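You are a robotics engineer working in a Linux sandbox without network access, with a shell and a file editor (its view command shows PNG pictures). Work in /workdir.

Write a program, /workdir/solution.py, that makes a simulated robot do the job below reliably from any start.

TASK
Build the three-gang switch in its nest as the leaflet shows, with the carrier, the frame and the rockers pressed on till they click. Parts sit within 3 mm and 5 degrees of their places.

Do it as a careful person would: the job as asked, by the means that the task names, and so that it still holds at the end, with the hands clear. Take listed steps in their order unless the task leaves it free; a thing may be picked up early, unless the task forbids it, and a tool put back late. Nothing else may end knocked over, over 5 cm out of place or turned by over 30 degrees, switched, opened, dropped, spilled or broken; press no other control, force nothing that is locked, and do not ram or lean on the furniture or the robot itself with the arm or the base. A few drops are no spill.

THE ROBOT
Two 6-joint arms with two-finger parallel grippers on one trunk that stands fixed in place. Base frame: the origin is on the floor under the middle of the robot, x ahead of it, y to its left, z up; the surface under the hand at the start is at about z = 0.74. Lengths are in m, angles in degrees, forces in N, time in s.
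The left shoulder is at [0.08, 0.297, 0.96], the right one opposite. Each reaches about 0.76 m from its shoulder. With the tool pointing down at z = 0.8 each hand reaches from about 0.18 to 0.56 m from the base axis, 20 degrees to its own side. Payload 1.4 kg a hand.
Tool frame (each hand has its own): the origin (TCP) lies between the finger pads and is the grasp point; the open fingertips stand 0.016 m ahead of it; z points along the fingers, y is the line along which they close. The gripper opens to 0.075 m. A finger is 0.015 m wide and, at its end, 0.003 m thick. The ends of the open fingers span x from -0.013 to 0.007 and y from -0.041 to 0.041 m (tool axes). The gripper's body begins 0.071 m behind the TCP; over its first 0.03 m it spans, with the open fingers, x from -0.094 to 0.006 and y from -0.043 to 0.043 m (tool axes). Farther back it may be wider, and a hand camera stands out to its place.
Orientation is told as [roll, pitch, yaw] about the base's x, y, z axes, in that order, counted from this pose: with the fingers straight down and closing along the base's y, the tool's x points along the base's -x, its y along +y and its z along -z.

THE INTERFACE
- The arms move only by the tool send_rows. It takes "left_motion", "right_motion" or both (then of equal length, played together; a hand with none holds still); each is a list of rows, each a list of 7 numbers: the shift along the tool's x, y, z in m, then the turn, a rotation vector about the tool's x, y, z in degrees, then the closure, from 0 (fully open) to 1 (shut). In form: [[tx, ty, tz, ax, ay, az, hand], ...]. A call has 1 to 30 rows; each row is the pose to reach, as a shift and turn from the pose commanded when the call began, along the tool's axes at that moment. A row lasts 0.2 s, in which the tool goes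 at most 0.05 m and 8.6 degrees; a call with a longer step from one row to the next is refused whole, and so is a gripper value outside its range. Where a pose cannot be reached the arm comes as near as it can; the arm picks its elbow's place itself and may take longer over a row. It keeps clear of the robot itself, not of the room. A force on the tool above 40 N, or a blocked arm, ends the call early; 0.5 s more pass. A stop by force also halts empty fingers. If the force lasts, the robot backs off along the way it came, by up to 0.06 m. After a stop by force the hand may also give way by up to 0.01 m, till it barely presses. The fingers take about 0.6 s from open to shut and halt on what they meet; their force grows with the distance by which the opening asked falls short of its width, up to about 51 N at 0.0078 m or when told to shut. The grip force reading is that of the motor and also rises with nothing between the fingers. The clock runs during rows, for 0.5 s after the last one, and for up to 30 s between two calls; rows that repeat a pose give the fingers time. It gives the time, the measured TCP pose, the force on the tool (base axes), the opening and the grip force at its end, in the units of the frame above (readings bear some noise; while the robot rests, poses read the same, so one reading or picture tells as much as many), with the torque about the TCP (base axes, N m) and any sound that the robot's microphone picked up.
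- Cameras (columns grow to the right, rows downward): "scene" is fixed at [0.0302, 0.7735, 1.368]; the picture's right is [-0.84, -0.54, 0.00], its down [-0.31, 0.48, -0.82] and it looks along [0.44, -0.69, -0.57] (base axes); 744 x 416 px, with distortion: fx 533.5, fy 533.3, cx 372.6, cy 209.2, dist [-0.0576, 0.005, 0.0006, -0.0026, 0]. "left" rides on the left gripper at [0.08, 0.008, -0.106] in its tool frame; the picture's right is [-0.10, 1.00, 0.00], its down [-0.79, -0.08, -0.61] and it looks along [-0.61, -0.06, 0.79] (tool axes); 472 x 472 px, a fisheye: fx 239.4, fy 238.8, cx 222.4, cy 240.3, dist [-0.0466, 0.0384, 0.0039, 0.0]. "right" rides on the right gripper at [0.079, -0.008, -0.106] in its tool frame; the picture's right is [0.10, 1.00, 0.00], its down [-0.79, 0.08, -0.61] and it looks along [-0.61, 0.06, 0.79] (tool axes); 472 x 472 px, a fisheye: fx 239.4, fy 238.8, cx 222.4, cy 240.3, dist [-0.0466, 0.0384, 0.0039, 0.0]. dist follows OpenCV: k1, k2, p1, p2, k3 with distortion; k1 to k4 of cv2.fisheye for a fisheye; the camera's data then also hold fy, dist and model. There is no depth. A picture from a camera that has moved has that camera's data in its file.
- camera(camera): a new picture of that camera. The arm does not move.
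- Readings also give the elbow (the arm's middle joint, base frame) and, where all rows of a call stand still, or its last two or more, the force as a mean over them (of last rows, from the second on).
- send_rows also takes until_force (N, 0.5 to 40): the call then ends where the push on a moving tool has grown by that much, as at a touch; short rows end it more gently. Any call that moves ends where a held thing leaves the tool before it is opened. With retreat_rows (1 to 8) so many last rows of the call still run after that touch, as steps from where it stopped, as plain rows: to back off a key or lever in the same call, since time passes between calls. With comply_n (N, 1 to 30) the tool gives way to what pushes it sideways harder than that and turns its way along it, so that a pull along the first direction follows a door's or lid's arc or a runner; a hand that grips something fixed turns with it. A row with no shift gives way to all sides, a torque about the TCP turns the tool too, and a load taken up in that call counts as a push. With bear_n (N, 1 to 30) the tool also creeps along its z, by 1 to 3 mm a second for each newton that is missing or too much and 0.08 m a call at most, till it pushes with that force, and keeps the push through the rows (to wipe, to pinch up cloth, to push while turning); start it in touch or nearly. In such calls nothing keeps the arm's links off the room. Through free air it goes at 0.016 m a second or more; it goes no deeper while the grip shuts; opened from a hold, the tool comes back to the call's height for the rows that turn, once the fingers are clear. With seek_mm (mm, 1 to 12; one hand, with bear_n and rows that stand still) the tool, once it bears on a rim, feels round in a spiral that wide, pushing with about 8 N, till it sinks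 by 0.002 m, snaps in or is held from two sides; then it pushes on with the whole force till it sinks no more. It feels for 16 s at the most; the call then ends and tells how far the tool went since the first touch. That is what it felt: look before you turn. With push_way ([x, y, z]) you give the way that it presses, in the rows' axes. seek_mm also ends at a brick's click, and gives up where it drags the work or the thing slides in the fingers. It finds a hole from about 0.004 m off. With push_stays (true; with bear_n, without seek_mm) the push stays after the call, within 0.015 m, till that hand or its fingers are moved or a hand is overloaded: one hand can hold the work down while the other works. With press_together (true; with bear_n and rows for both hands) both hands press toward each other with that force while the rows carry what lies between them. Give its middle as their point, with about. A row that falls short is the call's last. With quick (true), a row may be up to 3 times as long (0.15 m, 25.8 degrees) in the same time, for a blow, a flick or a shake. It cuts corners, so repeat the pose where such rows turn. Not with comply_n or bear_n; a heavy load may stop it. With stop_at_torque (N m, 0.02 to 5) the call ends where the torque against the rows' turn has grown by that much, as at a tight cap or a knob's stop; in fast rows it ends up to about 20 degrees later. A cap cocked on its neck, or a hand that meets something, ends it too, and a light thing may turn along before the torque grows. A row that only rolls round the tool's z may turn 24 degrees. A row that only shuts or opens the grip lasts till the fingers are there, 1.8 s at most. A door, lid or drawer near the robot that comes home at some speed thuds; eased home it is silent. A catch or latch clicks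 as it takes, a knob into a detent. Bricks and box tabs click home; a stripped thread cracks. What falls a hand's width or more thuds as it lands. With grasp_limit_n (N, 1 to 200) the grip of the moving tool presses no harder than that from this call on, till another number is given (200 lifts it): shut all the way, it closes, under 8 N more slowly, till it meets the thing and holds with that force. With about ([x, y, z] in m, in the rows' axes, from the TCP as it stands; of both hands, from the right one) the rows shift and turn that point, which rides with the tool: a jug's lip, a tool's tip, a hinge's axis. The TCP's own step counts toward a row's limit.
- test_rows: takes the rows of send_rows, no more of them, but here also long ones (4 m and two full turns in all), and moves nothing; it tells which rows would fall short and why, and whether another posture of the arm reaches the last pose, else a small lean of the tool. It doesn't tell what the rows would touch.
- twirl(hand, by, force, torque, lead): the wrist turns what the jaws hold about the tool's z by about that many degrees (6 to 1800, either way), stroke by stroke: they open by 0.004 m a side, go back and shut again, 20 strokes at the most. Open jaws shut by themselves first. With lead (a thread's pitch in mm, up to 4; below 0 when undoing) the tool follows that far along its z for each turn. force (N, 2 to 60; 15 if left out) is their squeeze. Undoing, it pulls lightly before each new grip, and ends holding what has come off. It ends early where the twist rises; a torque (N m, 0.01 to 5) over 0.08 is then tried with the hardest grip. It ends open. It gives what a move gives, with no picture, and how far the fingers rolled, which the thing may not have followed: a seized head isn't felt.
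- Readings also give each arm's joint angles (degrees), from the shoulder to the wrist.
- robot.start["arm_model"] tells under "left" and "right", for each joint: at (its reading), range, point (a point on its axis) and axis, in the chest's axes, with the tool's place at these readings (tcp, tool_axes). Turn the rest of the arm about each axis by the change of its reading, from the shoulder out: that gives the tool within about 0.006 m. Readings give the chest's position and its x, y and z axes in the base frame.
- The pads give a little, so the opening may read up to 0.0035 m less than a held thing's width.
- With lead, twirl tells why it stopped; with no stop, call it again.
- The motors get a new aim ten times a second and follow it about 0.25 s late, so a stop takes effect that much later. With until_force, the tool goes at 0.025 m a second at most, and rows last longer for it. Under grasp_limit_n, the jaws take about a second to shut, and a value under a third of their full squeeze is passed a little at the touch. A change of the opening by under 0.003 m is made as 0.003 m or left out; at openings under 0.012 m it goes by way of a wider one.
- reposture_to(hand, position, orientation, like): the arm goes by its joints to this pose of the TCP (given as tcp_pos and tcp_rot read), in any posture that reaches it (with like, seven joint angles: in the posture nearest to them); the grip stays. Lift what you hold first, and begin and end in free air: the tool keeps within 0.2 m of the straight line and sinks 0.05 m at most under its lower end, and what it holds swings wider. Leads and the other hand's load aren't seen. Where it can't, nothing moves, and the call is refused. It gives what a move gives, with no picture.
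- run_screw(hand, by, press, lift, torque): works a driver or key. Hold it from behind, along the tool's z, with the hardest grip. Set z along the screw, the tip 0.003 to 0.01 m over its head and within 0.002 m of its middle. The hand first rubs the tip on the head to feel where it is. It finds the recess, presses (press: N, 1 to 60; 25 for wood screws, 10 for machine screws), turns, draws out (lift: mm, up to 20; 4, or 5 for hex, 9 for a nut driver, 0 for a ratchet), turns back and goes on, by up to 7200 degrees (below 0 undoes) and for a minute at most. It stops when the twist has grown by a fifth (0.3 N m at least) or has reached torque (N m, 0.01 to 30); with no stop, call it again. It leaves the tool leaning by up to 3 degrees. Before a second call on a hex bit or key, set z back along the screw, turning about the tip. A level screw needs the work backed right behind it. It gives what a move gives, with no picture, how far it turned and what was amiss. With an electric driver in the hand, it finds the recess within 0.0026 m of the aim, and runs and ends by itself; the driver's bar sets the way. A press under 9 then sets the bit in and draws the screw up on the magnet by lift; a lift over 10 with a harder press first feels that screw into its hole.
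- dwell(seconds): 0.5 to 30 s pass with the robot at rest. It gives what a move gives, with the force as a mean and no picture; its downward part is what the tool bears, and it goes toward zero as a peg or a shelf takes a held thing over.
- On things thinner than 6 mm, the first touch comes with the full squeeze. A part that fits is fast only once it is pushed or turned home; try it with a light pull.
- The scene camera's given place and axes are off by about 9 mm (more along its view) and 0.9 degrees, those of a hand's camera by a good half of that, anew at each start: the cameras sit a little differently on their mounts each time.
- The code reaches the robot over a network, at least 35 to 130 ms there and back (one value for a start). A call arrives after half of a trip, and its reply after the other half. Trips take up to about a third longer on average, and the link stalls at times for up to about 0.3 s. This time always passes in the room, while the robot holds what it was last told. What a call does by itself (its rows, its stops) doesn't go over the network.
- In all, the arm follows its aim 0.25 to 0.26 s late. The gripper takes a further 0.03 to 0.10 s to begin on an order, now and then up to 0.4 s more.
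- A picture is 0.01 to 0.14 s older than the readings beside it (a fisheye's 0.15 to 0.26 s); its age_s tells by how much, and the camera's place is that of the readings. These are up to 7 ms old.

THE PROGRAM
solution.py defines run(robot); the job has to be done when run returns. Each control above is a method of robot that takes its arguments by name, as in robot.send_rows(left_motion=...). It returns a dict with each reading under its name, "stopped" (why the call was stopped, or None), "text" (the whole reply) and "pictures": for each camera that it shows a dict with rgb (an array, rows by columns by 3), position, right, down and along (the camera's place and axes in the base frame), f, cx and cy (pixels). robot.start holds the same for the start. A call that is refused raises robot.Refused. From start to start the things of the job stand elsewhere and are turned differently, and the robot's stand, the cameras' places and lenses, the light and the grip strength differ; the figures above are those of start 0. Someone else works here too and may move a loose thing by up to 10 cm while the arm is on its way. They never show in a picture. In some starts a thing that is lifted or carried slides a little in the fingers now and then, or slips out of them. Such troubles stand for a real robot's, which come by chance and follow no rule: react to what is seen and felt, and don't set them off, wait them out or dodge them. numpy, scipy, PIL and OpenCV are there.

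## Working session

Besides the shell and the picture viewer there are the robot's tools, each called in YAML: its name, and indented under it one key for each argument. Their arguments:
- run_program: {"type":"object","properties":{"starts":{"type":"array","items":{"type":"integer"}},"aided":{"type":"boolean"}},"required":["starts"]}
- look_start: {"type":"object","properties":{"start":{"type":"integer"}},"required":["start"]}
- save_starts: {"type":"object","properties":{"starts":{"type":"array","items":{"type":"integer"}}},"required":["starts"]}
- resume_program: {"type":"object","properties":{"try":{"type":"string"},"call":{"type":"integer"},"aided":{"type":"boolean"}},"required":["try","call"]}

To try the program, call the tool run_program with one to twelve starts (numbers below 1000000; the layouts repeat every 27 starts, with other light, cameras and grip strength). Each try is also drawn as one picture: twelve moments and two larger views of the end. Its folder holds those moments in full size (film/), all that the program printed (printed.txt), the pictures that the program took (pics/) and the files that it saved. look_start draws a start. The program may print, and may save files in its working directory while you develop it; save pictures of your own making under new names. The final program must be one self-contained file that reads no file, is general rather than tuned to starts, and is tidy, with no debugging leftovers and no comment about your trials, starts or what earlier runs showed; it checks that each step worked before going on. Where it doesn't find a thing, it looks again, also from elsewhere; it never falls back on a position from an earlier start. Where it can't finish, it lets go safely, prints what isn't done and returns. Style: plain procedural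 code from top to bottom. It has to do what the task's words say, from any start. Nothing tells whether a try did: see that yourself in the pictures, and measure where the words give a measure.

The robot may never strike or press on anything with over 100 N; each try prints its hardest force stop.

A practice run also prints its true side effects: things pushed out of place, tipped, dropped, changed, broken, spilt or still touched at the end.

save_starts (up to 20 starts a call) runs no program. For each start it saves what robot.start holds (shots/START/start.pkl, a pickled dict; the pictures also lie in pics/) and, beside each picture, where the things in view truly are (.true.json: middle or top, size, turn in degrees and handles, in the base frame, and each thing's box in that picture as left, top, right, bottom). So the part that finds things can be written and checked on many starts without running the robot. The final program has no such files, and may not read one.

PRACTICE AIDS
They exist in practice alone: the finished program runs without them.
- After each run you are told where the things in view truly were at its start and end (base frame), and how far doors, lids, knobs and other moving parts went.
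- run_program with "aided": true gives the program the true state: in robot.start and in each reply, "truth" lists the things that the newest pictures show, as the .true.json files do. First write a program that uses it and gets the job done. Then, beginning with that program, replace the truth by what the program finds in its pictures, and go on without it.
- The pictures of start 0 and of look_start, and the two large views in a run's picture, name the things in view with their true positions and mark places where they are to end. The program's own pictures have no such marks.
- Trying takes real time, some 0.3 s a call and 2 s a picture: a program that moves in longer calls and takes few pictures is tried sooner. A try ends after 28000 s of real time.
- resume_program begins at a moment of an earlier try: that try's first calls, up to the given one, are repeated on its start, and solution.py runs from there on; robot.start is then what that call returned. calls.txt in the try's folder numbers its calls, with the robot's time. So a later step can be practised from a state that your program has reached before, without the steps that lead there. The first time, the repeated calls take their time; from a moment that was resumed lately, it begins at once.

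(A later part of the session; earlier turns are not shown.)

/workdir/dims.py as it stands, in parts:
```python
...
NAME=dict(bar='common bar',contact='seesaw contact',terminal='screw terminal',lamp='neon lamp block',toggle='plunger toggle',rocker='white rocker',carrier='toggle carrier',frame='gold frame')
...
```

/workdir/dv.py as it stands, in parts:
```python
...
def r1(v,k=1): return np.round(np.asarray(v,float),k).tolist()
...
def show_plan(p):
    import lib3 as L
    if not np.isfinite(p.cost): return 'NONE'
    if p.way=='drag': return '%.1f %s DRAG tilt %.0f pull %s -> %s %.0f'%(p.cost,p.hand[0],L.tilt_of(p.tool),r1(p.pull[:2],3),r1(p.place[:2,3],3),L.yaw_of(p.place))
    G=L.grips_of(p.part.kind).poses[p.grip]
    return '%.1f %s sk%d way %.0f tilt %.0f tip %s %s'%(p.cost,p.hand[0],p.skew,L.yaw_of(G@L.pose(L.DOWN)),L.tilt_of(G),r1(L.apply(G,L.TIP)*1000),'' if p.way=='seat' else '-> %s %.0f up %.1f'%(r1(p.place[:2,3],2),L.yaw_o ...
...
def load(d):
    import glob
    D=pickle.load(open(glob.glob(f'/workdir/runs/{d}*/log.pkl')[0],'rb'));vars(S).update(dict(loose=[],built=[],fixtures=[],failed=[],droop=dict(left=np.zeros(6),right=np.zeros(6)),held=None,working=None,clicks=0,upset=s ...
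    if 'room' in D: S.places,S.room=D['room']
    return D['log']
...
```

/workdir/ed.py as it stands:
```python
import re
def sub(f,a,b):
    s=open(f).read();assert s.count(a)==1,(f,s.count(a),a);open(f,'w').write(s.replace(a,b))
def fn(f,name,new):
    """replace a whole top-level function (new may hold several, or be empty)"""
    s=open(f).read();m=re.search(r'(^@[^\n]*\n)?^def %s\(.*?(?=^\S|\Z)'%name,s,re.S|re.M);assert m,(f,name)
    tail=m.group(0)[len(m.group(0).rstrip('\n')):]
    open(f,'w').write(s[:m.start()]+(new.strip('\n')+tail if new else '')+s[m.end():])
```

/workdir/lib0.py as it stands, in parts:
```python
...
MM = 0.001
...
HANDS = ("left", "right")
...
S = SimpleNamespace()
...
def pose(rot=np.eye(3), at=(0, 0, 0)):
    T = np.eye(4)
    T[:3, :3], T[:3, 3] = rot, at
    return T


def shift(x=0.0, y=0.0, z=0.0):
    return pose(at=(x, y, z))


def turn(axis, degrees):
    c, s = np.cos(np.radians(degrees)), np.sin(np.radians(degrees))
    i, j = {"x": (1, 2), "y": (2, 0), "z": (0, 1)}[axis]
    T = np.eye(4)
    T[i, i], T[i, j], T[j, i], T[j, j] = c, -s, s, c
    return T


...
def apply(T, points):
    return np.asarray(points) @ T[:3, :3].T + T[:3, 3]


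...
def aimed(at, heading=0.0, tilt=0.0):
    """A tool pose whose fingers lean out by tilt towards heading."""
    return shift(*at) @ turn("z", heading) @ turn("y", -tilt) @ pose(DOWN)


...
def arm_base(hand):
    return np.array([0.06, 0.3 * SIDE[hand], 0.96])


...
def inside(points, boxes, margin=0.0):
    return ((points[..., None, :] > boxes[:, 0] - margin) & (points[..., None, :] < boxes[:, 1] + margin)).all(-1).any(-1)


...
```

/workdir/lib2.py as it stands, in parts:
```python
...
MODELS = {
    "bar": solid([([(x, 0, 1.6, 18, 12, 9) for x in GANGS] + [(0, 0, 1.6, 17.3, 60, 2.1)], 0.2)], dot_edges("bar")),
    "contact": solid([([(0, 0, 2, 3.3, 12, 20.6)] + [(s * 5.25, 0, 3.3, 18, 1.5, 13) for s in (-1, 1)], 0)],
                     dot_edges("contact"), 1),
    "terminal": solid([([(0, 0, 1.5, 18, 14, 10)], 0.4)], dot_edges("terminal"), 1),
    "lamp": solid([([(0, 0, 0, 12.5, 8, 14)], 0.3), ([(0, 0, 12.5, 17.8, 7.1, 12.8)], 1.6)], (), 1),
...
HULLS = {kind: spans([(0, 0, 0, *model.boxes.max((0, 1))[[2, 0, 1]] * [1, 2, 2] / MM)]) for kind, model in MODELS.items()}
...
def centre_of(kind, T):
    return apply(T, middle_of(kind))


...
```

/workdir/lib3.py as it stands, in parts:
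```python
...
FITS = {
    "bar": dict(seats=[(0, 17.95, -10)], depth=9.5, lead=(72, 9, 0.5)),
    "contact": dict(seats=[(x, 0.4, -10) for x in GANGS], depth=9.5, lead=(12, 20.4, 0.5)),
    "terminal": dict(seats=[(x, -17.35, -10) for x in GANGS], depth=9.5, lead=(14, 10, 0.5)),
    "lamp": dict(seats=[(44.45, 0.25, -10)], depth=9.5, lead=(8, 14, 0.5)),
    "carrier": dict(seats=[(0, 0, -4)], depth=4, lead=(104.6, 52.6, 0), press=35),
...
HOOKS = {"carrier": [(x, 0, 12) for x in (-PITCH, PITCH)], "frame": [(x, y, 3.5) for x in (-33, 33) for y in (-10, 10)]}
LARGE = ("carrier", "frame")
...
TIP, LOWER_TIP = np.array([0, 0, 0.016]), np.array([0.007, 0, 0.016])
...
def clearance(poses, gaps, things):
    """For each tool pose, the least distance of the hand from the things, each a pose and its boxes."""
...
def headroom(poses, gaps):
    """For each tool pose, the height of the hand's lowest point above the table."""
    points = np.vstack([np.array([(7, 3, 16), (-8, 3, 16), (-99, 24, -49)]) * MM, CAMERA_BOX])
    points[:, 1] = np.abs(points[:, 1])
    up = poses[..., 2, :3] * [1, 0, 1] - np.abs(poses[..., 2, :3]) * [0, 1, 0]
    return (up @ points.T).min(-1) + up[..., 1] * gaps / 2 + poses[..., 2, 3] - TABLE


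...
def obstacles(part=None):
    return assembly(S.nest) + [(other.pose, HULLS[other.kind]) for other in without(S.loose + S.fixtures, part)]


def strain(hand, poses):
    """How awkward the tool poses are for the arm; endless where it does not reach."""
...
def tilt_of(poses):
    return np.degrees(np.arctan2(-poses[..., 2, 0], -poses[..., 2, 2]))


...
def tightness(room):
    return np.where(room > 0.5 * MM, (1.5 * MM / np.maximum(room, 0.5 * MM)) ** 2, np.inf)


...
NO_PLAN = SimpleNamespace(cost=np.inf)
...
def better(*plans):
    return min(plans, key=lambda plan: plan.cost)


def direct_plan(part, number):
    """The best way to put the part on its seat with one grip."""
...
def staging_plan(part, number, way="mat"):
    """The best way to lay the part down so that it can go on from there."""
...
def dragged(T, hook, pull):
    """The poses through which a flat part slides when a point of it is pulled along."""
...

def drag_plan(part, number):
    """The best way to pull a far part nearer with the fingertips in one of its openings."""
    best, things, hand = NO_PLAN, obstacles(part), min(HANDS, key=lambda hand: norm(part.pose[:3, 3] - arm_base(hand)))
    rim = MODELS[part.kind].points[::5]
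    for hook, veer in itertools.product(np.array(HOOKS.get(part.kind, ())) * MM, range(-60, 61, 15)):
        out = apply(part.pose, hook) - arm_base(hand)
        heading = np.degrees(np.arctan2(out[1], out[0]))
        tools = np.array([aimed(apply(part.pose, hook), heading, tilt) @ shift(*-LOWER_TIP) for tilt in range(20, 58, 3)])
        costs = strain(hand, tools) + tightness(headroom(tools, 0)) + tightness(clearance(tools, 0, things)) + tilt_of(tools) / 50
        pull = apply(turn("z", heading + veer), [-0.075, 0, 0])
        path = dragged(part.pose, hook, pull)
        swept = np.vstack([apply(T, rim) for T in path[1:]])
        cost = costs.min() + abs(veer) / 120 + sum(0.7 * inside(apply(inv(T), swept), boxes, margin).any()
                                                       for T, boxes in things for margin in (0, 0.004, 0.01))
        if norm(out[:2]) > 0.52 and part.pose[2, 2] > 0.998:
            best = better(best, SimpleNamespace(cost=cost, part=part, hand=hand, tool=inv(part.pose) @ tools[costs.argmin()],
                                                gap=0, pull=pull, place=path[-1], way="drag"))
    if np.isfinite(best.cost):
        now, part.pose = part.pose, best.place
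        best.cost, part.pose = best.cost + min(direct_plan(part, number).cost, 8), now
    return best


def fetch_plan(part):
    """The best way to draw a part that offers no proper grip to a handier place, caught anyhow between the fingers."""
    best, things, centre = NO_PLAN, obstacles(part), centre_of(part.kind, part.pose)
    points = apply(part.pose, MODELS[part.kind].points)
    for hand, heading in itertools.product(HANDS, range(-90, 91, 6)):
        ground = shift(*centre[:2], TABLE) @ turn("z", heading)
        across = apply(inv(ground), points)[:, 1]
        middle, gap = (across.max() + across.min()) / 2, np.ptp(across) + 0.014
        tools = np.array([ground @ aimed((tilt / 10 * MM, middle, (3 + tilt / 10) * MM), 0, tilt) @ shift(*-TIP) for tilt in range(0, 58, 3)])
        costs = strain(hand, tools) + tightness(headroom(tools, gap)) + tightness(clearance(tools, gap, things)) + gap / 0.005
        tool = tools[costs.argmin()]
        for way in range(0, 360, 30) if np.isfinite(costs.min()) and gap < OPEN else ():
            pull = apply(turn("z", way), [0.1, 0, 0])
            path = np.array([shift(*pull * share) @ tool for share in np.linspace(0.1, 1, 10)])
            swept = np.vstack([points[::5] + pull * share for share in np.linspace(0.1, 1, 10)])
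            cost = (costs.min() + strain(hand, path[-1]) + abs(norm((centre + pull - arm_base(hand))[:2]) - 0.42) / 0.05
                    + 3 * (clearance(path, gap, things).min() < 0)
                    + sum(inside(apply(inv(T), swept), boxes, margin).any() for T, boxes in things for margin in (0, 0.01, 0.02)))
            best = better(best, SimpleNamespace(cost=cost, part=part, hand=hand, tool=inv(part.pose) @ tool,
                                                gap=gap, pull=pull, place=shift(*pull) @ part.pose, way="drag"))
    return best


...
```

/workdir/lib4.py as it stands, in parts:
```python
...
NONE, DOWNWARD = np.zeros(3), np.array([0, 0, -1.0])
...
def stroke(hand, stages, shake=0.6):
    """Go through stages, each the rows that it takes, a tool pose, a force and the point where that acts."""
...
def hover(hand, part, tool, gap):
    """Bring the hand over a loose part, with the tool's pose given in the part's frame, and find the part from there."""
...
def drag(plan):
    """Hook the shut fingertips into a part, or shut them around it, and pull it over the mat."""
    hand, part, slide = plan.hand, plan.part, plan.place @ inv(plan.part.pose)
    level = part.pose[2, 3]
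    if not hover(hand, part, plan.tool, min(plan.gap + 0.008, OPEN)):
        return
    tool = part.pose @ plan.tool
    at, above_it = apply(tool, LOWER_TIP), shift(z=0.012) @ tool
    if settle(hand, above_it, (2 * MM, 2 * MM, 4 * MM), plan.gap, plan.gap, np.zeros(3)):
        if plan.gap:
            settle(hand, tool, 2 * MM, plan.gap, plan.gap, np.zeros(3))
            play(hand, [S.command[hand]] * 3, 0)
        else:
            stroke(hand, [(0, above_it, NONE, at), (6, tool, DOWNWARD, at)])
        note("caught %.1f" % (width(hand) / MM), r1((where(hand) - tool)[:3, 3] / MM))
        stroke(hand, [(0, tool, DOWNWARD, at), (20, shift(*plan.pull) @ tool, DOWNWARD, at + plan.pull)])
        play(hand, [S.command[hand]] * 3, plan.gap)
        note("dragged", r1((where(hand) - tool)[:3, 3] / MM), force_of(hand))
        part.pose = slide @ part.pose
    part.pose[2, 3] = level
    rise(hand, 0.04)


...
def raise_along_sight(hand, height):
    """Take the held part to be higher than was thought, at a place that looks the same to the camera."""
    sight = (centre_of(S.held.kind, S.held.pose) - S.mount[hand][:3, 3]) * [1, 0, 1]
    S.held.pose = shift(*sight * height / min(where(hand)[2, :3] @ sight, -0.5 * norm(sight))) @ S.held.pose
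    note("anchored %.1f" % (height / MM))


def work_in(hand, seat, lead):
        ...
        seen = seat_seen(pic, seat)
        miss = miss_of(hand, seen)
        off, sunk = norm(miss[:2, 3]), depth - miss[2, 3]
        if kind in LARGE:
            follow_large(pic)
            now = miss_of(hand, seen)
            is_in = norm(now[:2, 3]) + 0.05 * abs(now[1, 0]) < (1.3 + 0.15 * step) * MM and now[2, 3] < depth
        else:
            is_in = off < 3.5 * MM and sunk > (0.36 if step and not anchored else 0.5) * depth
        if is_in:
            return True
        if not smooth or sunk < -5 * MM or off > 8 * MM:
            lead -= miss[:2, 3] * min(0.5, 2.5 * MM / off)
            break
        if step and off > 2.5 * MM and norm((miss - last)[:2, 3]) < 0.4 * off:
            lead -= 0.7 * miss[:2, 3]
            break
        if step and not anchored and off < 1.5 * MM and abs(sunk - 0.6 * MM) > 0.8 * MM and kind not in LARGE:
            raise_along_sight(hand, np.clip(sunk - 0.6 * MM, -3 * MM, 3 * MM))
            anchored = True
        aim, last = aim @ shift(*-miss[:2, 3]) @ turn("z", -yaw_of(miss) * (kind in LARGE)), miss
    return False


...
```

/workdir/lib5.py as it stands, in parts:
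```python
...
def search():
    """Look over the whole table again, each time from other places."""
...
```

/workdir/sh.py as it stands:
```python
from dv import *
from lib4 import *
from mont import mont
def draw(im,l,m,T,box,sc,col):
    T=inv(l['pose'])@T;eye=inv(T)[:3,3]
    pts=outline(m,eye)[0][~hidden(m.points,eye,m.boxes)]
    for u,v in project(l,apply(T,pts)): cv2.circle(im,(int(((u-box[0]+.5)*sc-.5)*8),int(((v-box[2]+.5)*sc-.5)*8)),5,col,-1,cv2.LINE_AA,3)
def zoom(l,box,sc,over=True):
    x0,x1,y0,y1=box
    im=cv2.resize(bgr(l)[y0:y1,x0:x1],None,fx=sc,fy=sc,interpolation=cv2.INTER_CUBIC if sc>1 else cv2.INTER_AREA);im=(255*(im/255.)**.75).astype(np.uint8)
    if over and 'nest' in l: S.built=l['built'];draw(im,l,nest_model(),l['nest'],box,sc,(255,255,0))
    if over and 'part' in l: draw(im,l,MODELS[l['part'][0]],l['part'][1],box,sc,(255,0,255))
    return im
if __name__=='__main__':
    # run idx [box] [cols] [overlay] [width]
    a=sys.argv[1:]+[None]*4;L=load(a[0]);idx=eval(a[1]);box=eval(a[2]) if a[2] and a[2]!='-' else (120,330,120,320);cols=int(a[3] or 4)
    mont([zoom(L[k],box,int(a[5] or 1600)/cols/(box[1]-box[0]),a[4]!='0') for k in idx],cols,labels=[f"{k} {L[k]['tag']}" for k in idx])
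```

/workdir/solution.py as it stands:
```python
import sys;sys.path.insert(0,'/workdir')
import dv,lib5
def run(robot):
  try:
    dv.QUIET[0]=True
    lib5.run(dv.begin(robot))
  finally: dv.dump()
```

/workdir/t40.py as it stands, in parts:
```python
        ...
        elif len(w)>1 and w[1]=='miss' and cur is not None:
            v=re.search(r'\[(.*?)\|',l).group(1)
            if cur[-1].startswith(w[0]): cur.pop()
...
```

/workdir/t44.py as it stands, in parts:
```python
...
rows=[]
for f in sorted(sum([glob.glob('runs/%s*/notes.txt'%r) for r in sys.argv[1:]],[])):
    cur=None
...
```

```bash
cd /workdir; python - <<'E'
from ed import *
fn('lib3.py','drag_plan','''
def drag_plan(part, number):
    """The best way to pull a far part nearer with the fingertips in one of its openings; they get steeper as they come."""
    best, things, hand = NO_PLAN, obstacles(part), min(HANDS, key=lambda hand: norm(part.pose[:3, 3] - arm_base(hand)))
    rim = MODELS[part.kind].points[::5]
    for hook, veer in itertools.product(np.array(HOOKS.get(part.kind, ())) * MM, range(-60, 61, 15)):
        at = apply(part.pose, hook)
        out = at - arm_base(hand)
        if norm(out[:2]) < 0.52 or part.pose[2, 2] < 0.998:
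            continue
        heading = np.degrees(np.arctan2(out[1], out[0]))
        pull = apply(turn("z", heading + veer), [-0.075, 0, 0])
        tools = np.array([aimed(at + pull * share, heading, tilt) @ shift(*-LOWER_TIP)
                          for share in np.linspace(0, 1, 7) for tilt in range(21, 58, 2)])
        costs = strain(hand, tools) + tightness(headroom(tools, 0)) + tightness(clearance(tools, 0, things) / 2) + tilt_of(tools) / 50
        costs, places = costs.reshape(7, -1), dragged(part.pose, hook, pull)
        swept = np.vstack([apply(T, rim) for T in places[1:]])
        cost = costs.min(1).max() + abs(veer) / 120 + sum(0.7 * inside(apply(inv(T), swept), boxes, margin).any()
                                                          for T, boxes in things for margin in (0, 0.004, 0.01))
        path = inv(part.pose) @ tools.reshape(7, -1, 4, 4)[range(7), costs.argmin(1)]
        best = better(best, SimpleNamespace(cost=cost, part=part, hand=hand, path=path, gap=0, place=places[-1], way="drag"))
    if np.isfinite(best.cost):
        now, part.pose = part.pose, best.place
        best.cost, part.pose = best.cost + min(direct_plan(part, number).cost, 8), now
    return best
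''')
sub('lib3.py','''            path = np.array([shift(*pull * share) @ tool for share in np.linspace(0.1, 1, 10)])
''','''            path = np.array([shift(*pull * share) @ tool for share in np.linspace(0, 1, 8)])
''')
sub('lib3.py',"+ 3 * (clearance(path, gap, things).min() < 0)","+ 12 * (clearance(path, gap, things).min() < 0)")
sub('lib3.py','''tool=inv(part.pose) @ tool,
                                                gap=gap, pull=pull, place''','''path=inv(part.pose) @ path,
                                                gap=gap, place''')
sub('lib4.py','hover(hand, part, plan.tool, min','hover(hand, part, plan.path[0], min')
sub('lib4.py','''    tool = part.pose @ plan.tool
''','''    tool = part.pose @ plan.path[0]
''')
sub('lib4.py','''        stroke(hand, [(0, tool, DOWNWARD, at), (20, shift(*plan.pull) @ tool, DOWNWARD, at + plan.pull)])
''','''        stroke(hand, [(4, T, DOWNWARD, apply(T, LOWER_TIP)) for T in part.pose @ plan.path])
''')
sub('dv.py',"'%.1f %s DRAG tilt %.0f pull %s -> %s %.0f'%(p.cost,p.hand[0],L.tilt_of(p.tool),r1(p.pull[:2],3),","'%.1f %s DRAG tilt %.0f %s -> %s %.0f'%(p.cost,p.hand[0],L.tilt_of(p.path[0]),r1(L.tilt_of(p.path),0),")
E
python - <<'E'
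from dv import *
from lib5 import *
import time
L=load('055_start295');vars(S).update(load.D['check']['done toggle1'][1])
part=[p for p in S.loose if p.kind=='frame'][0]
for i in (172,175,178):
  part.pose=L[i]['part'][1];t=time.time()
  p=drag_plan(part,0);rest=[f for f in S.fixtures if f.kind=='rest'][0]
  print(show_plan(p),'%.1fs'%(time.time()-t),r1(clearance(part.pose@p.path,0,[(rest.pose,HULLS['rest'])])/MM) if np.isfinite(p.cost) else '')
  print('   direct',show_plan(direct_plan(part,0)),'| staging',show_plan(staging_plan(part,0)))
E
cat > t55.py <<'E'
from dv import *
from lib5 import *
from dims import NAME
import glob,re
rows=[]
for d in sorted(sum([glob.glob('runs/%s*'%r) for r in sys.argv[1:]],[])):
    try: L=load(d[5:])
    except Exception as e: continue
    nest=None
    for l in L[:40]:
        for t in l['truth'] or []:
            if t['name']=='switch housing': nest=np.array(t['centre'])+[0,0,.007]
    if nest is None: continue
    step=0;anch=False
    for i,l in enumerate(L):
        ns=l.get('notes',[])
        if any(n.startswith('held') for n in ns): step=0;anch=False
        m=[n for n in ns if n.startswith('miss')]
        if not m or 'part' not in l or l['part'][0] in LARGE: continue
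        kind,P=l['part'];v=np.array([float(x) for x in re.search(r'\[(.*?)\|',m[-1]).group(1).split()])
        seen=l.get('nest',S.nest);est=centre_of(kind,P)-seen[:3,3];est=S.nest[:3,:3]@seen[:3,:3].T@est
        c=[np.array(t['centre'])-nest for t in l['truth'] or [] if t['name']==NAME[kind]]
        if c:
            c=min(c,key=lambda x:norm(x-est));sight=centre_of(kind,P)-l['pose'][:3,3];h=sight*[1,1,0]/norm(sight[:2])
            e=(est-c)/MM
            if norm(e)<12: rows.append((list(FITS).index(kind),step,anch,FITS[kind]['depth']-v[2],norm(v[:2]),e@h,e@np.cross([0,0,1],h),e[2],norm(sight[:2])/-sight[2]))
        step+=1;anch|=any(n.startswith('anch') for n in ns)
np.save('v/miss.npy',np.array(rows,float));print(len(rows))
E
timeout 550 python t55.py 040 044 047 055
```

```text
11.1 r DRAG tilt 53 [53.0, 47.0, 45.0, 43.0, 41.0, 37.0, 35.0] -> [0.699, -0.293] 163 5.6s [17.5, 17.5, 17.5, 17.5, 17.5, 17.5, 17.5]
   direct NONE | staging NONE
9.2 r DRAG tilt 43 [43.0, 39.0, 37.0, 35.0, 33.0, 31.0, 29.0] -> [0.667, -0.319] -178 4.5s [17.5, 17.5, 17.5, 17.5, 17.5, 17.5, 17.5]
   direct 19.7 r sk0 way 180 tilt 39 tip [15.8, 29.4, 7.5]  | staging 10.9 r sk0 way 180 tilt 39 tip [23.8, 29.4, 7.5] -> [0.32, 0.2] -105 up 1.0
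7.9 r DRAG tilt 33 [33.0, 31.0, 29.0, 27.0, 25.0, 25.0, 23.0] -> [0.642, -0.325] -150 5.0s [17.5, 17.5, 17.5, 17.5, 17.5, 17.5, 17.5]
   direct 10.3 r sk8 way 180 tilt 33 tip [7.9, -29.4, 7.5]  | staging 10.0 r sk0 way 180 tilt 36 tip [7.9, 29.4, 7.5] -> [0.32, 0.2] -105 up 1.0
188
```

```bash
cd /workdir; python - <<'E'
import numpy as np
R=np.load('v/miss.npy');np.set_printoptions(precision=1,suppress=True,linewidth=150)
k,step,anch,sunk,off,eh,el,ez,slope=R.T
rim=(sunk<3)&(sunk>-5)&(anch==0)
print(len(R),rim.sum(),'step0 rim',(rim&(step==0)).sum())
print('truth z of rim cases (true sunk):',np.percentile((sunk+ez)[rim],[5,25,50,75,95]))
for name,m in (('rim',rim),('rim0',rim&(step==0)),('neg',rim&(sunk<-0.5)),('pos',rim&(sunk>1.5))):
    x=((sunk-0.6)*slope)[m];y=eh[m]
    print(name,m.sum(),'eh rms %.2f'%np.sqrt((y**2).mean()),'corr %.2f'%np.corrcoef(x,y)[0,1],'fit',np.polyfit(x,y,1).round(2),'after %.2f'%np.sqrt(((y-x)**2).mean()),'lat rms %.2f'%np.sqrt((el[m]**2).mean()))
print(R[rim][np.argsort(sunk[rim])][::2])
ins=(sunk>5)
print('in',ins.sum(),'off pct',np.percentile(off[ins],[50,90,97,100]))
E
```

```text
188 68 step0 rim 27
truth z of rim cases (true sunk): [-2.2 -1.2 -0.5 -0.2  1.8]
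rim 68 eh rms 3.57 corr 0.75 fit [0.9 2.2] after 2.99 lat rms 0.82
rim0 27 eh rms 2.90 corr 0.72 fit [0.7 1.5] after 2.73 lat rms 0.76
neg 17 eh rms 2.81 corr 0.67 fit [0.8 1. ] after 2.05 lat rms 0.51
pos 15 eh rms 3.98 corr -0.69 fit [-2.   8.6] after 2.57 lat rms 0.76
[[ 2.   1.   0.  -3.   4.8 -2.9  0.8  2.5  1.2]
 [ 2.   1.   0.  -2.8  2.1 -2.9 -0.7  2.3  1.7]
 [ 2.   0.   0.  -2.5  4.6 -1.5  0.4  2.   0.9]
 [ 2.   0.   0.  -2.   3.9 -2.1  0.5  1.5  1.3]
 [ 3.   0.   0.  -1.8  3.1  0.3  0.2  1.2  1.8]
 [ 2.   0.   0.  -1.5  4.7 -2.2 -0.2  1.   1.3]
 [ 2.   1.   0.  -1.3  2.7 -1.9 -0.6  0.8  1.3]
 [ 5.   0.   0.  -1.1  6.4 -4.1 -0.3  0.9  3.1]
 [ 3.   0.   0.  -0.6  2.1  0.7 -0.6  0.   2.2]
 [ 3.   0.   0.  -0.1  5.   1.3  0.9 -0.5  2.4]
 [ 5.   1.   0.   0.1  2.5  5.3 -0.7 -2.3  1.5]
 [ 5.   2.   0.   0.3  2.8  0.9 -0.9 -0.5  2.3]
 [ 5.   0.   0.   0.4  3.   5.6 -0.1 -2.6  1.5]
 [ 5.   3.   0.   0.4  2.   5.4 -0.1 -2.6  1.4]
 [ 5.   0.   0.   0.6  3.9  4.1 -0.9 -1.8  1.7]
 [ 5.   3.   0.   0.7  1.7  1.6  1.  -0.9  1.9]
 [ 5.   0.   0.   0.7  4.2  4.5  0.3 -1.9  1.7]
 [ 5.   1.   0.   0.9  3.5  3.8  0.3 -2.1  1.6]
 [ 5.   1.   0.   1.   3.2  4.4  0.1 -2.2  1.7]
 [ 5.   1.   0.   1.1  3.2  2.1  2.1 -1.3  1.9]
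 [ 5.   2.   0.   1.1  3.4  4.3  0.2 -2.3  1.7]
 [ 5.   3.   0.   1.2  3.6  4.8  0.2 -2.4  1.7]
 [ 5.   1.   0.   1.2  3.8  3.6  0.7 -2.4  1.6]
 [ 5.   3.   0.   1.3  3.7  4.6  0.1 -2.5  1.7]
 [ 5.   1.   0.   1.4  2.1  2.   1.8 -0.6  1.9]
 [ 5.   2.   0.   1.5  0.8  1.7  1.3 -1.7  1.9]
 [ 5.   0.   0.   1.5  2.1  1.9  0.9 -0.7  1.9]
 [ 5.   0.   0.   1.7  2.   1.8  1.8 -0.9  1.9]
 [ 5.   2.   0.   1.8  2.4  6.1 -0.1 -2.   1.6]
 [ 5.   2.   0.   1.9  2.9  5.8  0.4 -2.1  1.6]
 [ 5.   1.   0.   2.   2.4  6.3  0.3 -2.2  1.6]
 [ 5.   3.   0.   2.2  1.   2.  -1.4 -0.4  2.3]
 [ 5.   0.   0.   2.7  1.5  3.3  0.7 -0.9  1.4]
 [ 5.   0.   0.   2.8  0.9  0.1 -0.   1.   1.6]]
in 75 off pct [ 1.8  3.3 10.  12.6]
```

```bash
cd /workdir; python - <<'E'
from ed import *
sub('lib4.py',"""            is_in = off < 3.5 * MM and sunk > (0.36 if step and not anchored else 0.5) * depth
""","""            is_in = (off < 3.5 * MM and sunk > (0.36 if step and not anchored else 0.5) * depth
                     or off < 5 * MM and sunk > 6.5 * MM and "press" not in FITS[kind])
""")
sub('lib4.py',"""        if step and not anchored and off < 1.5 * MM and abs(sunk - 0.6 * MM) > 0.8 * MM and kind not in LARGE:
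            raise_along_sight(hand, np.clip(sunk - 0.6 * MM, -3 * MM, 3 * MM))
""","""        # The rim's height is known, which tells how far off along the line of sight the part was judged.
        too_low = sunk - np.interp(off, (1.2 * MM, 3 * MM), (0.6 * MM, -0.3 * MM))
        if not anchored and kind not in LARGE and off < 5 * MM and (too_low < -MM or step and abs(too_low) > 0.8 * MM):
            raise_along_sight(hand, np.clip(0.85 * too_low, -3 * MM, 3 * MM))
""")
E
awk '/== held bar0/{f=1} /FOUND/{f=0} f' runs/055_start304/notes.txt | grep -v "rests\|settle" | cut -c1-120 | head -40; python sh.py 055_start304 "[41,43,45,47,49,50,51,52]" "(130,330,110,300)" 4 1 1400
```

```text
== held bar0 call 98 t 203
101/41 held 0.58 0.45 0.65 [0.5 -0.5 2.3|0.2 -0.3 0.0] 
101/41 nest 0.70
104/42 nest 0.69
104/42 miss [-4.9 0.3 1.6|0.1 0.2 -0.4]
106/43 nest 0.68
106/43 miss [-4.6 0.3 0.5|0.7 1.1 -0.7]
109/44 held 0.58 0.56 0.74 [0.3 -0.4 0.4|0.1 -1.3 0.2] 
109/44 nest 0.65
112/45 nest 0.70
112/45 miss [3.1 0.1 8.6|-0.2 -1.2 -0.3]
114/46 nest 0.67
114/46 miss [-3.9 0.8 0.1|0.0 0.4 -0.2]
116/47 nest 0.69
116/47 miss [-4.4 0.1 0.6|0.6 0.7 -0.6]
119/48 held 0.58 0.57 0.69 [0.0 -0.1 0.6|-0.1 -0.7 0.1] 
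119/48 nest 0.66
122/49 nest 0.67
122/49 miss [0.2 0.4 6.4|0.0 0.4 -0.6]
124/50 nest 0.67
124/50 miss [-0.2 0.6 4.6|0.2 0.1 -0.1]
128/51 nest 0.65
130/52 nest 0.81
132/53 nest 0.77
132/53 after [0.43, 0.45, 0.45, 0.46, 0.46, 0.43, 0.39] warm 0.71 [-0.5 -0.3 5.1|-0.5 0.9 -0.6]
132/53 RESULT bar 0 inf 0
135/54 nest 0.66
137/55 nest 0.69
== held bar0 call 212 t 593
215/74 held 0.40 0.43 0.52 [0.2 0.4 3.1|-0.1 -0.6 -0.1] 
215/74 nest 0.67
218/75 nest 0.74
218/75 miss [-2.2 1.9 -0.5|0.9 0.0 -0.2]
222/76 nest 0.69
224/77 nest 0.80
226/78 nest 0.79
226/78 after [0.79, 0.77, 0.55, 0.4, 0.4, 0.36, 0.37] warm 0.78 [0.4 -0.1 0.1|0.3 0.1 -0.1]
226/78 RESULT bar 0 0.1 0
== done bar0 call 226 t 626
229/79 close contact 0.91 [0.607, 0.226] up 1.0 [0.0, -0.002, -0.0]
```

View /workdir/v/a.png

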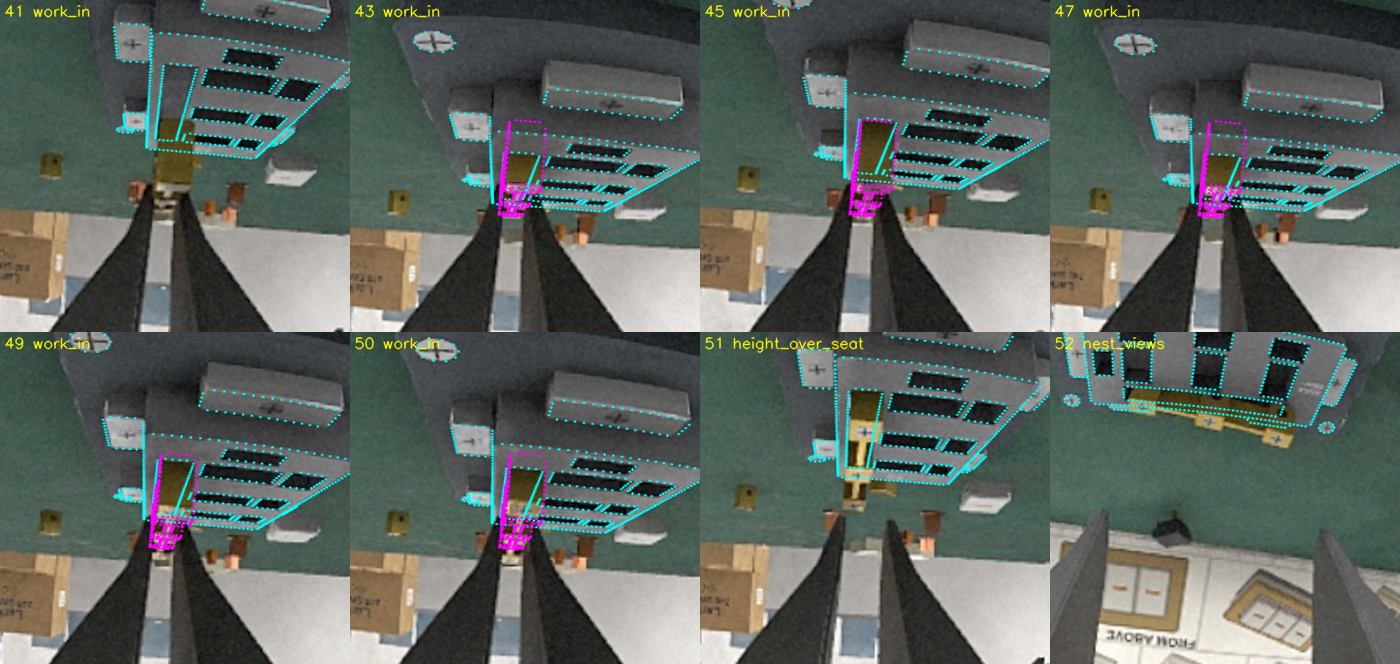

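```bash
cd /workdir; sed -i 's/or off < 5 \* MM and sunk > 6.5 \* MM/or off < 7 * MM and sunk > 6.5 * MM/' lib4.py; cat slip_dev.py; cp slip_dev.py solution.py; python build.py
```

```text
import sys;sys.path.insert(0,'/workdir')
import dv,lib5
from lib4 import *
def run(robot):
  try:
    dv.QUIET[0]=True
    rng=np.random.default_rng(int(robot.start['pictures']['left']['rgb'].sum()))
    todo={(k,0 if rng.random()<.6 else int(rng.integers(COUNTS[k]))) for k in FITS};real=lib5.take
    def take(plan):
        ok=real(plan);kind=plan.part.kind;key=(kind,sum(b[0]==kind for b in S.built));hand=plan.hand
        if not ok or key not in todo: return ok
        todo.remove(key)
        T=where(hand);T=shift(*T[:3,3])@shift(z=rng.uniform(-.01,.02))@turn('y',rng.normal()*10)@turn('x',rng.normal()*6)@shift(*-T[:3,3])@T
        play(hand,[motor_pose(hand,drawn_in(hand,T))]*3)
        play(hand,[S.command[hand]]*3,min(OPEN,S.held.width+.02));note('LOST',kind);S.held=None
        return False
    lib5.take=take
    lib5.run(dv.begin(robot))
  finally: dv.dump()
undefined set()
2242 lines; longest 142
```

run_program:
  starts: [322,301,306,309,313,318]
  aided: true

```text
start 322: the program ran to its end; ended at 3223 s after 1310 calls; force stops 0; side effects: none; picture: runs/056_start322/film.png
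truly, at the start (base frame, m): common bar middle [0.306, 0.283, 0.749], turned -169.0 degrees; neon lamp block middle [0.621, 0.183, 0.749], turned 157.0 degrees; screw terminal middle [0.628, 0.11, 0.749], turned -18.0 degrees; seesaw contact middle [0.585, 0.189, 0.749], turned 119.0 degrees; plunger toggle middle [0.547, -0.089, 0.753], turned 135.0 degrees; screw terminal middle [0.672, 0.172, 0.749], turned -61.0 degrees; seesaw contact middle [0.542, 0.157, 0.749], turned 135.0 degrees; plunger toggle middle [0.32, -0.157, 0.753], turned -8.0 degrees; screw terminal middle [0.47, 0.186, 0.749], turned 59.0 degrees; seesaw contact middle [0.624, 0.302, 0.749], turned -112.0 degrees; plunger toggle middle [0.278, -0.001, 0.753], turned -142.0 degrees; toggle carrier middle [0.533, 0.382, 0.749], turned -119.0 degrees; gold frame middle [0.78, -0.281, 0.744], turned 163.0 degrees; white rocker middle [0.367, -0.013, 0.746], turned -101.0 degrees; white rocker middle [0.493, -0.147, 0.746], turned 125.0 degrees; white rocker middle [0.401, 0.085, 0.746], turned 147.0 degrees
truly, at the end (base frame, m): toggle carrier middle [0.518, 0.03, 0.769], turned 90.0 degrees; gold frame middle [0.518, 0.03, 0.779], turned -90.0 degrees; white rocker middle [0.517, 0.0, 0.786], turned -92.0 degrees; white rocker middle [0.518, 0.06, 0.786], turned 91.0 degrees; white rocker middle [0.518, 0.03, 0.786], turned 90.0 degrees; frame rest middle [0.508, -0.32, 0.747], turned -90.0 degrees
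The switch is built.

start 301: the program ran to its end; ended at 3213 s after 1309 calls; force stops 0; side effects: none; picture: runs/056_start301/film.png
truly, at the start (base frame, m): common bar middle [0.449, 0.249, 0.749], turned 148.0 degrees; neon lamp block middle [0.636, 0.212, 0.749], turned 53.0 degrees; screw terminal middle [0.51, -0.217, 0.749], turned 179.0 degrees; seesaw contact middle [0.684, 0.173, 0.749], turned -12.0 degrees; plunger toggle middle [0.685, -0.286, 0.753], turned -141.0 degrees; screw terminal middle [0.339, 0.274, 0.749], turned 77.0 degrees; seesaw contact middle [0.453, 0.192, 0.749], turned 129.0 degrees; plunger toggle middle [0.701, -0.24, 0.753], turned 26.0 degrees; screw terminal middle [0.685, 0.209, 0.749], turned -57.0 degrees; seesaw contact middle [0.406, 0.128, 0.749], turned 93.0 degrees; plunger toggle middle [0.446, -0.129, 0.753], turned -16.0 degrees; toggle carrier middle [0.553, 0.289, 0.749], turned 69.0 degrees; gold frame middle [0.293, -0.22, 0.744], turned 39.0 degrees; white rocker middle [0.375, 0.054, 0.746], turned 119.0 degrees; white rocker middle [0.584, 0.159, 0.746], turned 61.0 degrees; white rocker middle [0.324, -0.02, 0.746], turned 35.0 degrees
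truly, at the end (base frame, m): toggle carrier middle [0.518, 0.03, 0.769], turned 90.0 degrees; gold frame middle [0.518, 0.03, 0.779], turned 90.0 degrees; white rocker middle [0.518, 0.0, 0.786], turned 89.0 degrees; white rocker middle [0.518, 0.06, 0.786], turned -88.0 degrees; white rocker middle [0.518, 0.03, 0.786], turned -89.0 degrees; frame rest middle [0.508, -0.32, 0.747], turned -90.0 degrees
The switch is built.

start 306: the program ran to its end; ended at 1791 s after 742 calls; force stops 0; side effects: none; picture: runs/056_start306/film.png
truly, at the start (base frame, m): common bar middle [0.51, 0.555, 0.749], turned 119.0 degrees; neon lamp block middle [0.639, 0.235, 0.749], turned 142.0 degrees; screw terminal middle [0.593, 0.112, 0.749], turned -104.0 degrees; seesaw contact middle [0.407, 0.085, 0.749], turned 99.0 degrees; plunger toggle middle [0.427, 0.181, 0.753], turned 172.0 degrees; screw terminal middle [0.45, 0.045, 0.749], turned 5.0 degrees; seesaw contact middle [0.363, 0.142, 0.749], turned -15.0 degrees; plunger toggle middle [0.502, -0.143, 0.753], turned -117.0 degrees; screw terminal middle [0.514, 0.352, 0.749], turned -156.0 degrees; seesaw contact middle [0.299, 0.214, 0.749], turned -106.0 degrees; plunger toggle middle [0.603, -0.188, 0.753], turned 110.0 degrees; toggle carrier middle [0.371, 0.387, 0.749], turned -65.0 degrees; gold frame middle [0.372, -0.108, 0.744], turned 64.0 degrees; white rocker middle [0.64, 0.297, 0.746], turned -151.0 degrees; white rocker middle [0.657, 0.139, 0.746], turned -85.0 degrees; white rocker middle [0.535, -0.038, 0.746], turned -136.0 degrees
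truly, at the end (base frame, m): common bar middle [0.536, 0.13, 0.763], turned 90.0 degrees; neon lamp block middle [0.41, 0.096, 0.747], turned 46.0 degrees; screw terminal middle [0.501, 0.16, 0.763], turned -90.0 degrees; seesaw contact middle [0.518, 0.16, 0.763], turned 90.0 degrees; plunger toggle middle [0.427, 0.181, 0.753], turned 172.0 degrees; screw terminal middle [0.501, 0.131, 0.763], turned 90.0 degrees; seesaw contact middle [0.518, 0.1, 0.763], turned -90.0 degrees; plunger toggle middle [0.502, -0.143, 0.753], turned -117.0 degrees; screw terminal middle [0.501, 0.1, 0.763], turned -90.0 degrees; seesaw contact middle [0.518, 0.13, 0.763], turned -90.0 degrees; plunger toggle middle [0.603, -0.188, 0.753], turned 110.0 degrees; toggle carrier middle [0.371, 0.387, 0.749], turned -65.0 degrees; gold frame middle [0.372, -0.108, 0.744], turned 64.0 degrees; white rocker middle [0.64, 0.297, 0.746], turned -151.0 degrees; white rocker middle [0.657, 0.139, 0.746], turned -85.0 degrees; white rocker middle [0.535, -0.038, 0.746], turned -136.0 degrees
Not built in: lamp 1, carrier 1, toggle 1, toggle 2, toggle 3, frame 1, rocker 1, rocker 2, rocker 3

start 309: the program ran to its end; ended at 3264 s after 1454 calls; force stops 0; side effects: none; picture: runs/056_start309/film.png
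truly, at the start (base frame, m): common bar middle [0.446, 0.107, 0.749], turned -9.0 degrees; neon lamp block middle [0.491, 0.037, 0.749], turned 122.0 degrees; screw terminal middle [0.585, 0.181, 0.749], turned 57.0 degrees; seesaw contact middle [0.593, 0.11, 0.749], turned -121.0 degrees; plunger toggle middle [0.697, -0.227, 0.753], turned -117.0 degrees; screw terminal middle [0.557, 0.118, 0.749], turned -165.0 degrees; seesaw contact middle [0.538, 0.054, 0.749], turned -53.0 degrees; plunger toggle middle [0.529, -0.349, 0.753], turned -169.0 degrees; screw terminal middle [0.446, 0.009, 0.749], turned 99.0 degrees; seesaw contact middle [0.473, 0.307, 0.749], turned -141.0 degrees; plunger toggle middle [0.564, -0.509, 0.753], turned -173.0 degrees; toggle carrier middle [0.366, 0.01, 0.749], turned 114.0 degrees; gold frame middle [0.352, -0.209, 0.744], turned 48.0 degrees; white rocker middle [0.406, -0.271, 0.746], turned -64.0 degrees; white rocker middle [0.617, -0.02, 0.746], turned -168.0 degrees; white rocker middle [0.519, -0.185, 0.746], turned -88.0 degrees
truly, at the end (base frame, m): common bar middle [0.389, 0.051, 0.758], turned -20.0 degrees; neon lamp block middle [0.491, 0.037, 0.749], turned 122.0 degrees; screw terminal middle [0.585, 0.181, 0.749], turned 57.0 degrees; seesaw contact middle [0.593, 0.11, 0.749], turned -121.0 degrees; plunger toggle middle [0.697, -0.227, 0.753], turned -117.0 degrees; screw terminal middle [0.557, 0.118, 0.749], turned -165.0 degrees; seesaw contact middle [0.538, 0.054, 0.749], turned -53.0 degrees; plunger toggle middle [0.529, -0.349, 0.753], turned -169.0 degrees; screw terminal middle [0.446, 0.009, 0.749], turned 99.0 degrees; seesaw contact middle [0.473, 0.307, 0.749], turned -141.0 degrees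; plunger toggle middle [0.564, -0.509, 0.753], turned -173.0 degrees; toggle carrier middle [0.365, 0.01, 0.749], turned 114.0 degrees; gold frame middle [0.352, -0.209, 0.744], turned 48.0 degrees; white rocker middle [0.406, -0.271, 0.746], turned -64.0 degrees; white rocker middle [0.617, -0.02, 0.746], turned -168.0 degrees; white rocker middle [0.519, -0.185, 0.746], turned -88.0 degrees
Not built in: bar 1, contact 1, contact 2, contact 3, terminal 1, terminal 2, terminal 3, lamp 1, carrier 1, toggle 1, toggle 2, toggle 3, frame 1, rocker 1, rocker 2, rocker 3

start 313: the program ran to its end; ended at 3192 s after 1315 calls; force stops 0; side effects: none; picture: runs/056_start313/film.png
truly, at the start (base frame, m): common bar middle [0.445, 0.138, 0.749], turned 56.0 degrees; neon lamp block middle [0.321, 0.218, 0.749], turned -42.0 degrees; screw terminal middle [0.44, 0.288, 0.749], turned -30.0 degrees; seesaw contact middle [0.617, 0.428, 0.749], turned -34.0 degrees; plunger toggle middle [0.349, 0.122, 0.753], turned 29.0 degrees; screw terminal middle [0.603, 0.118, 0.749], turned -48.0 degrees; seesaw contact middle [0.553, 0.297, 0.749], turned -115.0 degrees; plunger toggle middle [0.657, 0.203, 0.753], turned 150.0 degrees; screw terminal middle [0.368, 0.16, 0.749], turned 52.0 degrees; seesaw contact middle [0.568, 0.24, 0.749], turned -81.0 degrees; plunger toggle middle [0.736, -0.243, 0.753], turned -90.0 degrees; toggle carrier middle [0.317, 0.306, 0.749], turned -109.0 degrees; gold frame middle [0.35, -0.098, 0.744], turned 152.0 degrees; white rocker middle [0.54, -0.157, 0.746], turned -177.0 degrees; white rocker middle [0.521, -0.051, 0.746], turned -115.0 degrees; white rocker middle [0.617, 0.074, 0.746], turned -107.0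 degrees
truly, at the end (base frame, m): toggle carrier middle [0.518, 0.08, 0.769], turned -90.0 degrees; gold frame middle [0.518, 0.08, 0.779], turned 90.0 degrees; white rocker middle [0.518, 0.08, 0.786], turned 91.0 degrees; white rocker middle [0.518, 0.05, 0.786], turned -89.0 degrees; white rocker middle [0.518, 0.11, 0.786], turned -88.0 degrees; frame rest middle [0.508, -0.27, 0.747], turned -90.0 degrees
The switch is built.

start 318: the program ran to its end; ended at 3066 s after 1202 calls; force stops 0; side effects: none; picture: runs/056_start318/film.png
truly, at the start (base frame, m): common bar middle [0.449, 0.323, 0.749], turned -167.0 degrees; neon lamp block middle [0.643, 0.006, 0.749], turned -63.0 degrees; screw terminal middle [0.453, 0.1, 0.749], turned 137.0 degrees; seesaw contact middle [0.543, -0.217, 0.749], turned 173.0 degrees; plunger toggle middle [0.692, 0.041, 0.753], turned 85.0 degrees; screw terminal middle [0.468, 0.177, 0.749], turned 85.0 degrees; seesaw contact middle [0.368, 0.033, 0.749], turned -168.0 degrees; plunger toggle middle [0.392, -0.119, 0.753], turned 74.0 degrees; screw terminal middle [0.546, -0.182, 0.749], turned -12.0 degrees; seesaw contact middle [0.517, 0.062, 0.749], turned 108.0 degrees; plunger toggle middle [0.554, -0.552, 0.753], turned 65.0 degrees; toggle carrier middle [0.666, 0.254, 0.749], turned -121.0 degrees; gold frame middle [0.348, -0.409, 0.744], turned 97.0 degrees; white rocker middle [0.682, -0.22, 0.746], turned 81.0 degrees; white rocker middle [0.457, -0.338, 0.746], turned 48.0 degrees; white rocker middle [0.527, -0.333, 0.746], turned -117.0 degrees
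truly, at the end (base frame, m): toggle carrier middle [0.518, -0.07, 0.769], turned 90.0 degrees; gold frame middle [0.518, -0.07, 0.779], turned 90.0 degrees; white rocker middle [0.518, -0.04, 0.786], turned 88.0 degrees; white rocker middle [0.518, -0.07, 0.786], turned 90.0 degrees; white rocker middle [0.518, -0.1, 0.786], turned -92.0 degrees; frame rest middle [0.508, -0.42, 0.747], turned -90.0 degrees; toggle holder middle [0.618, -0.27, 0.751], turned -90.0 degrees
The switch is built.
```

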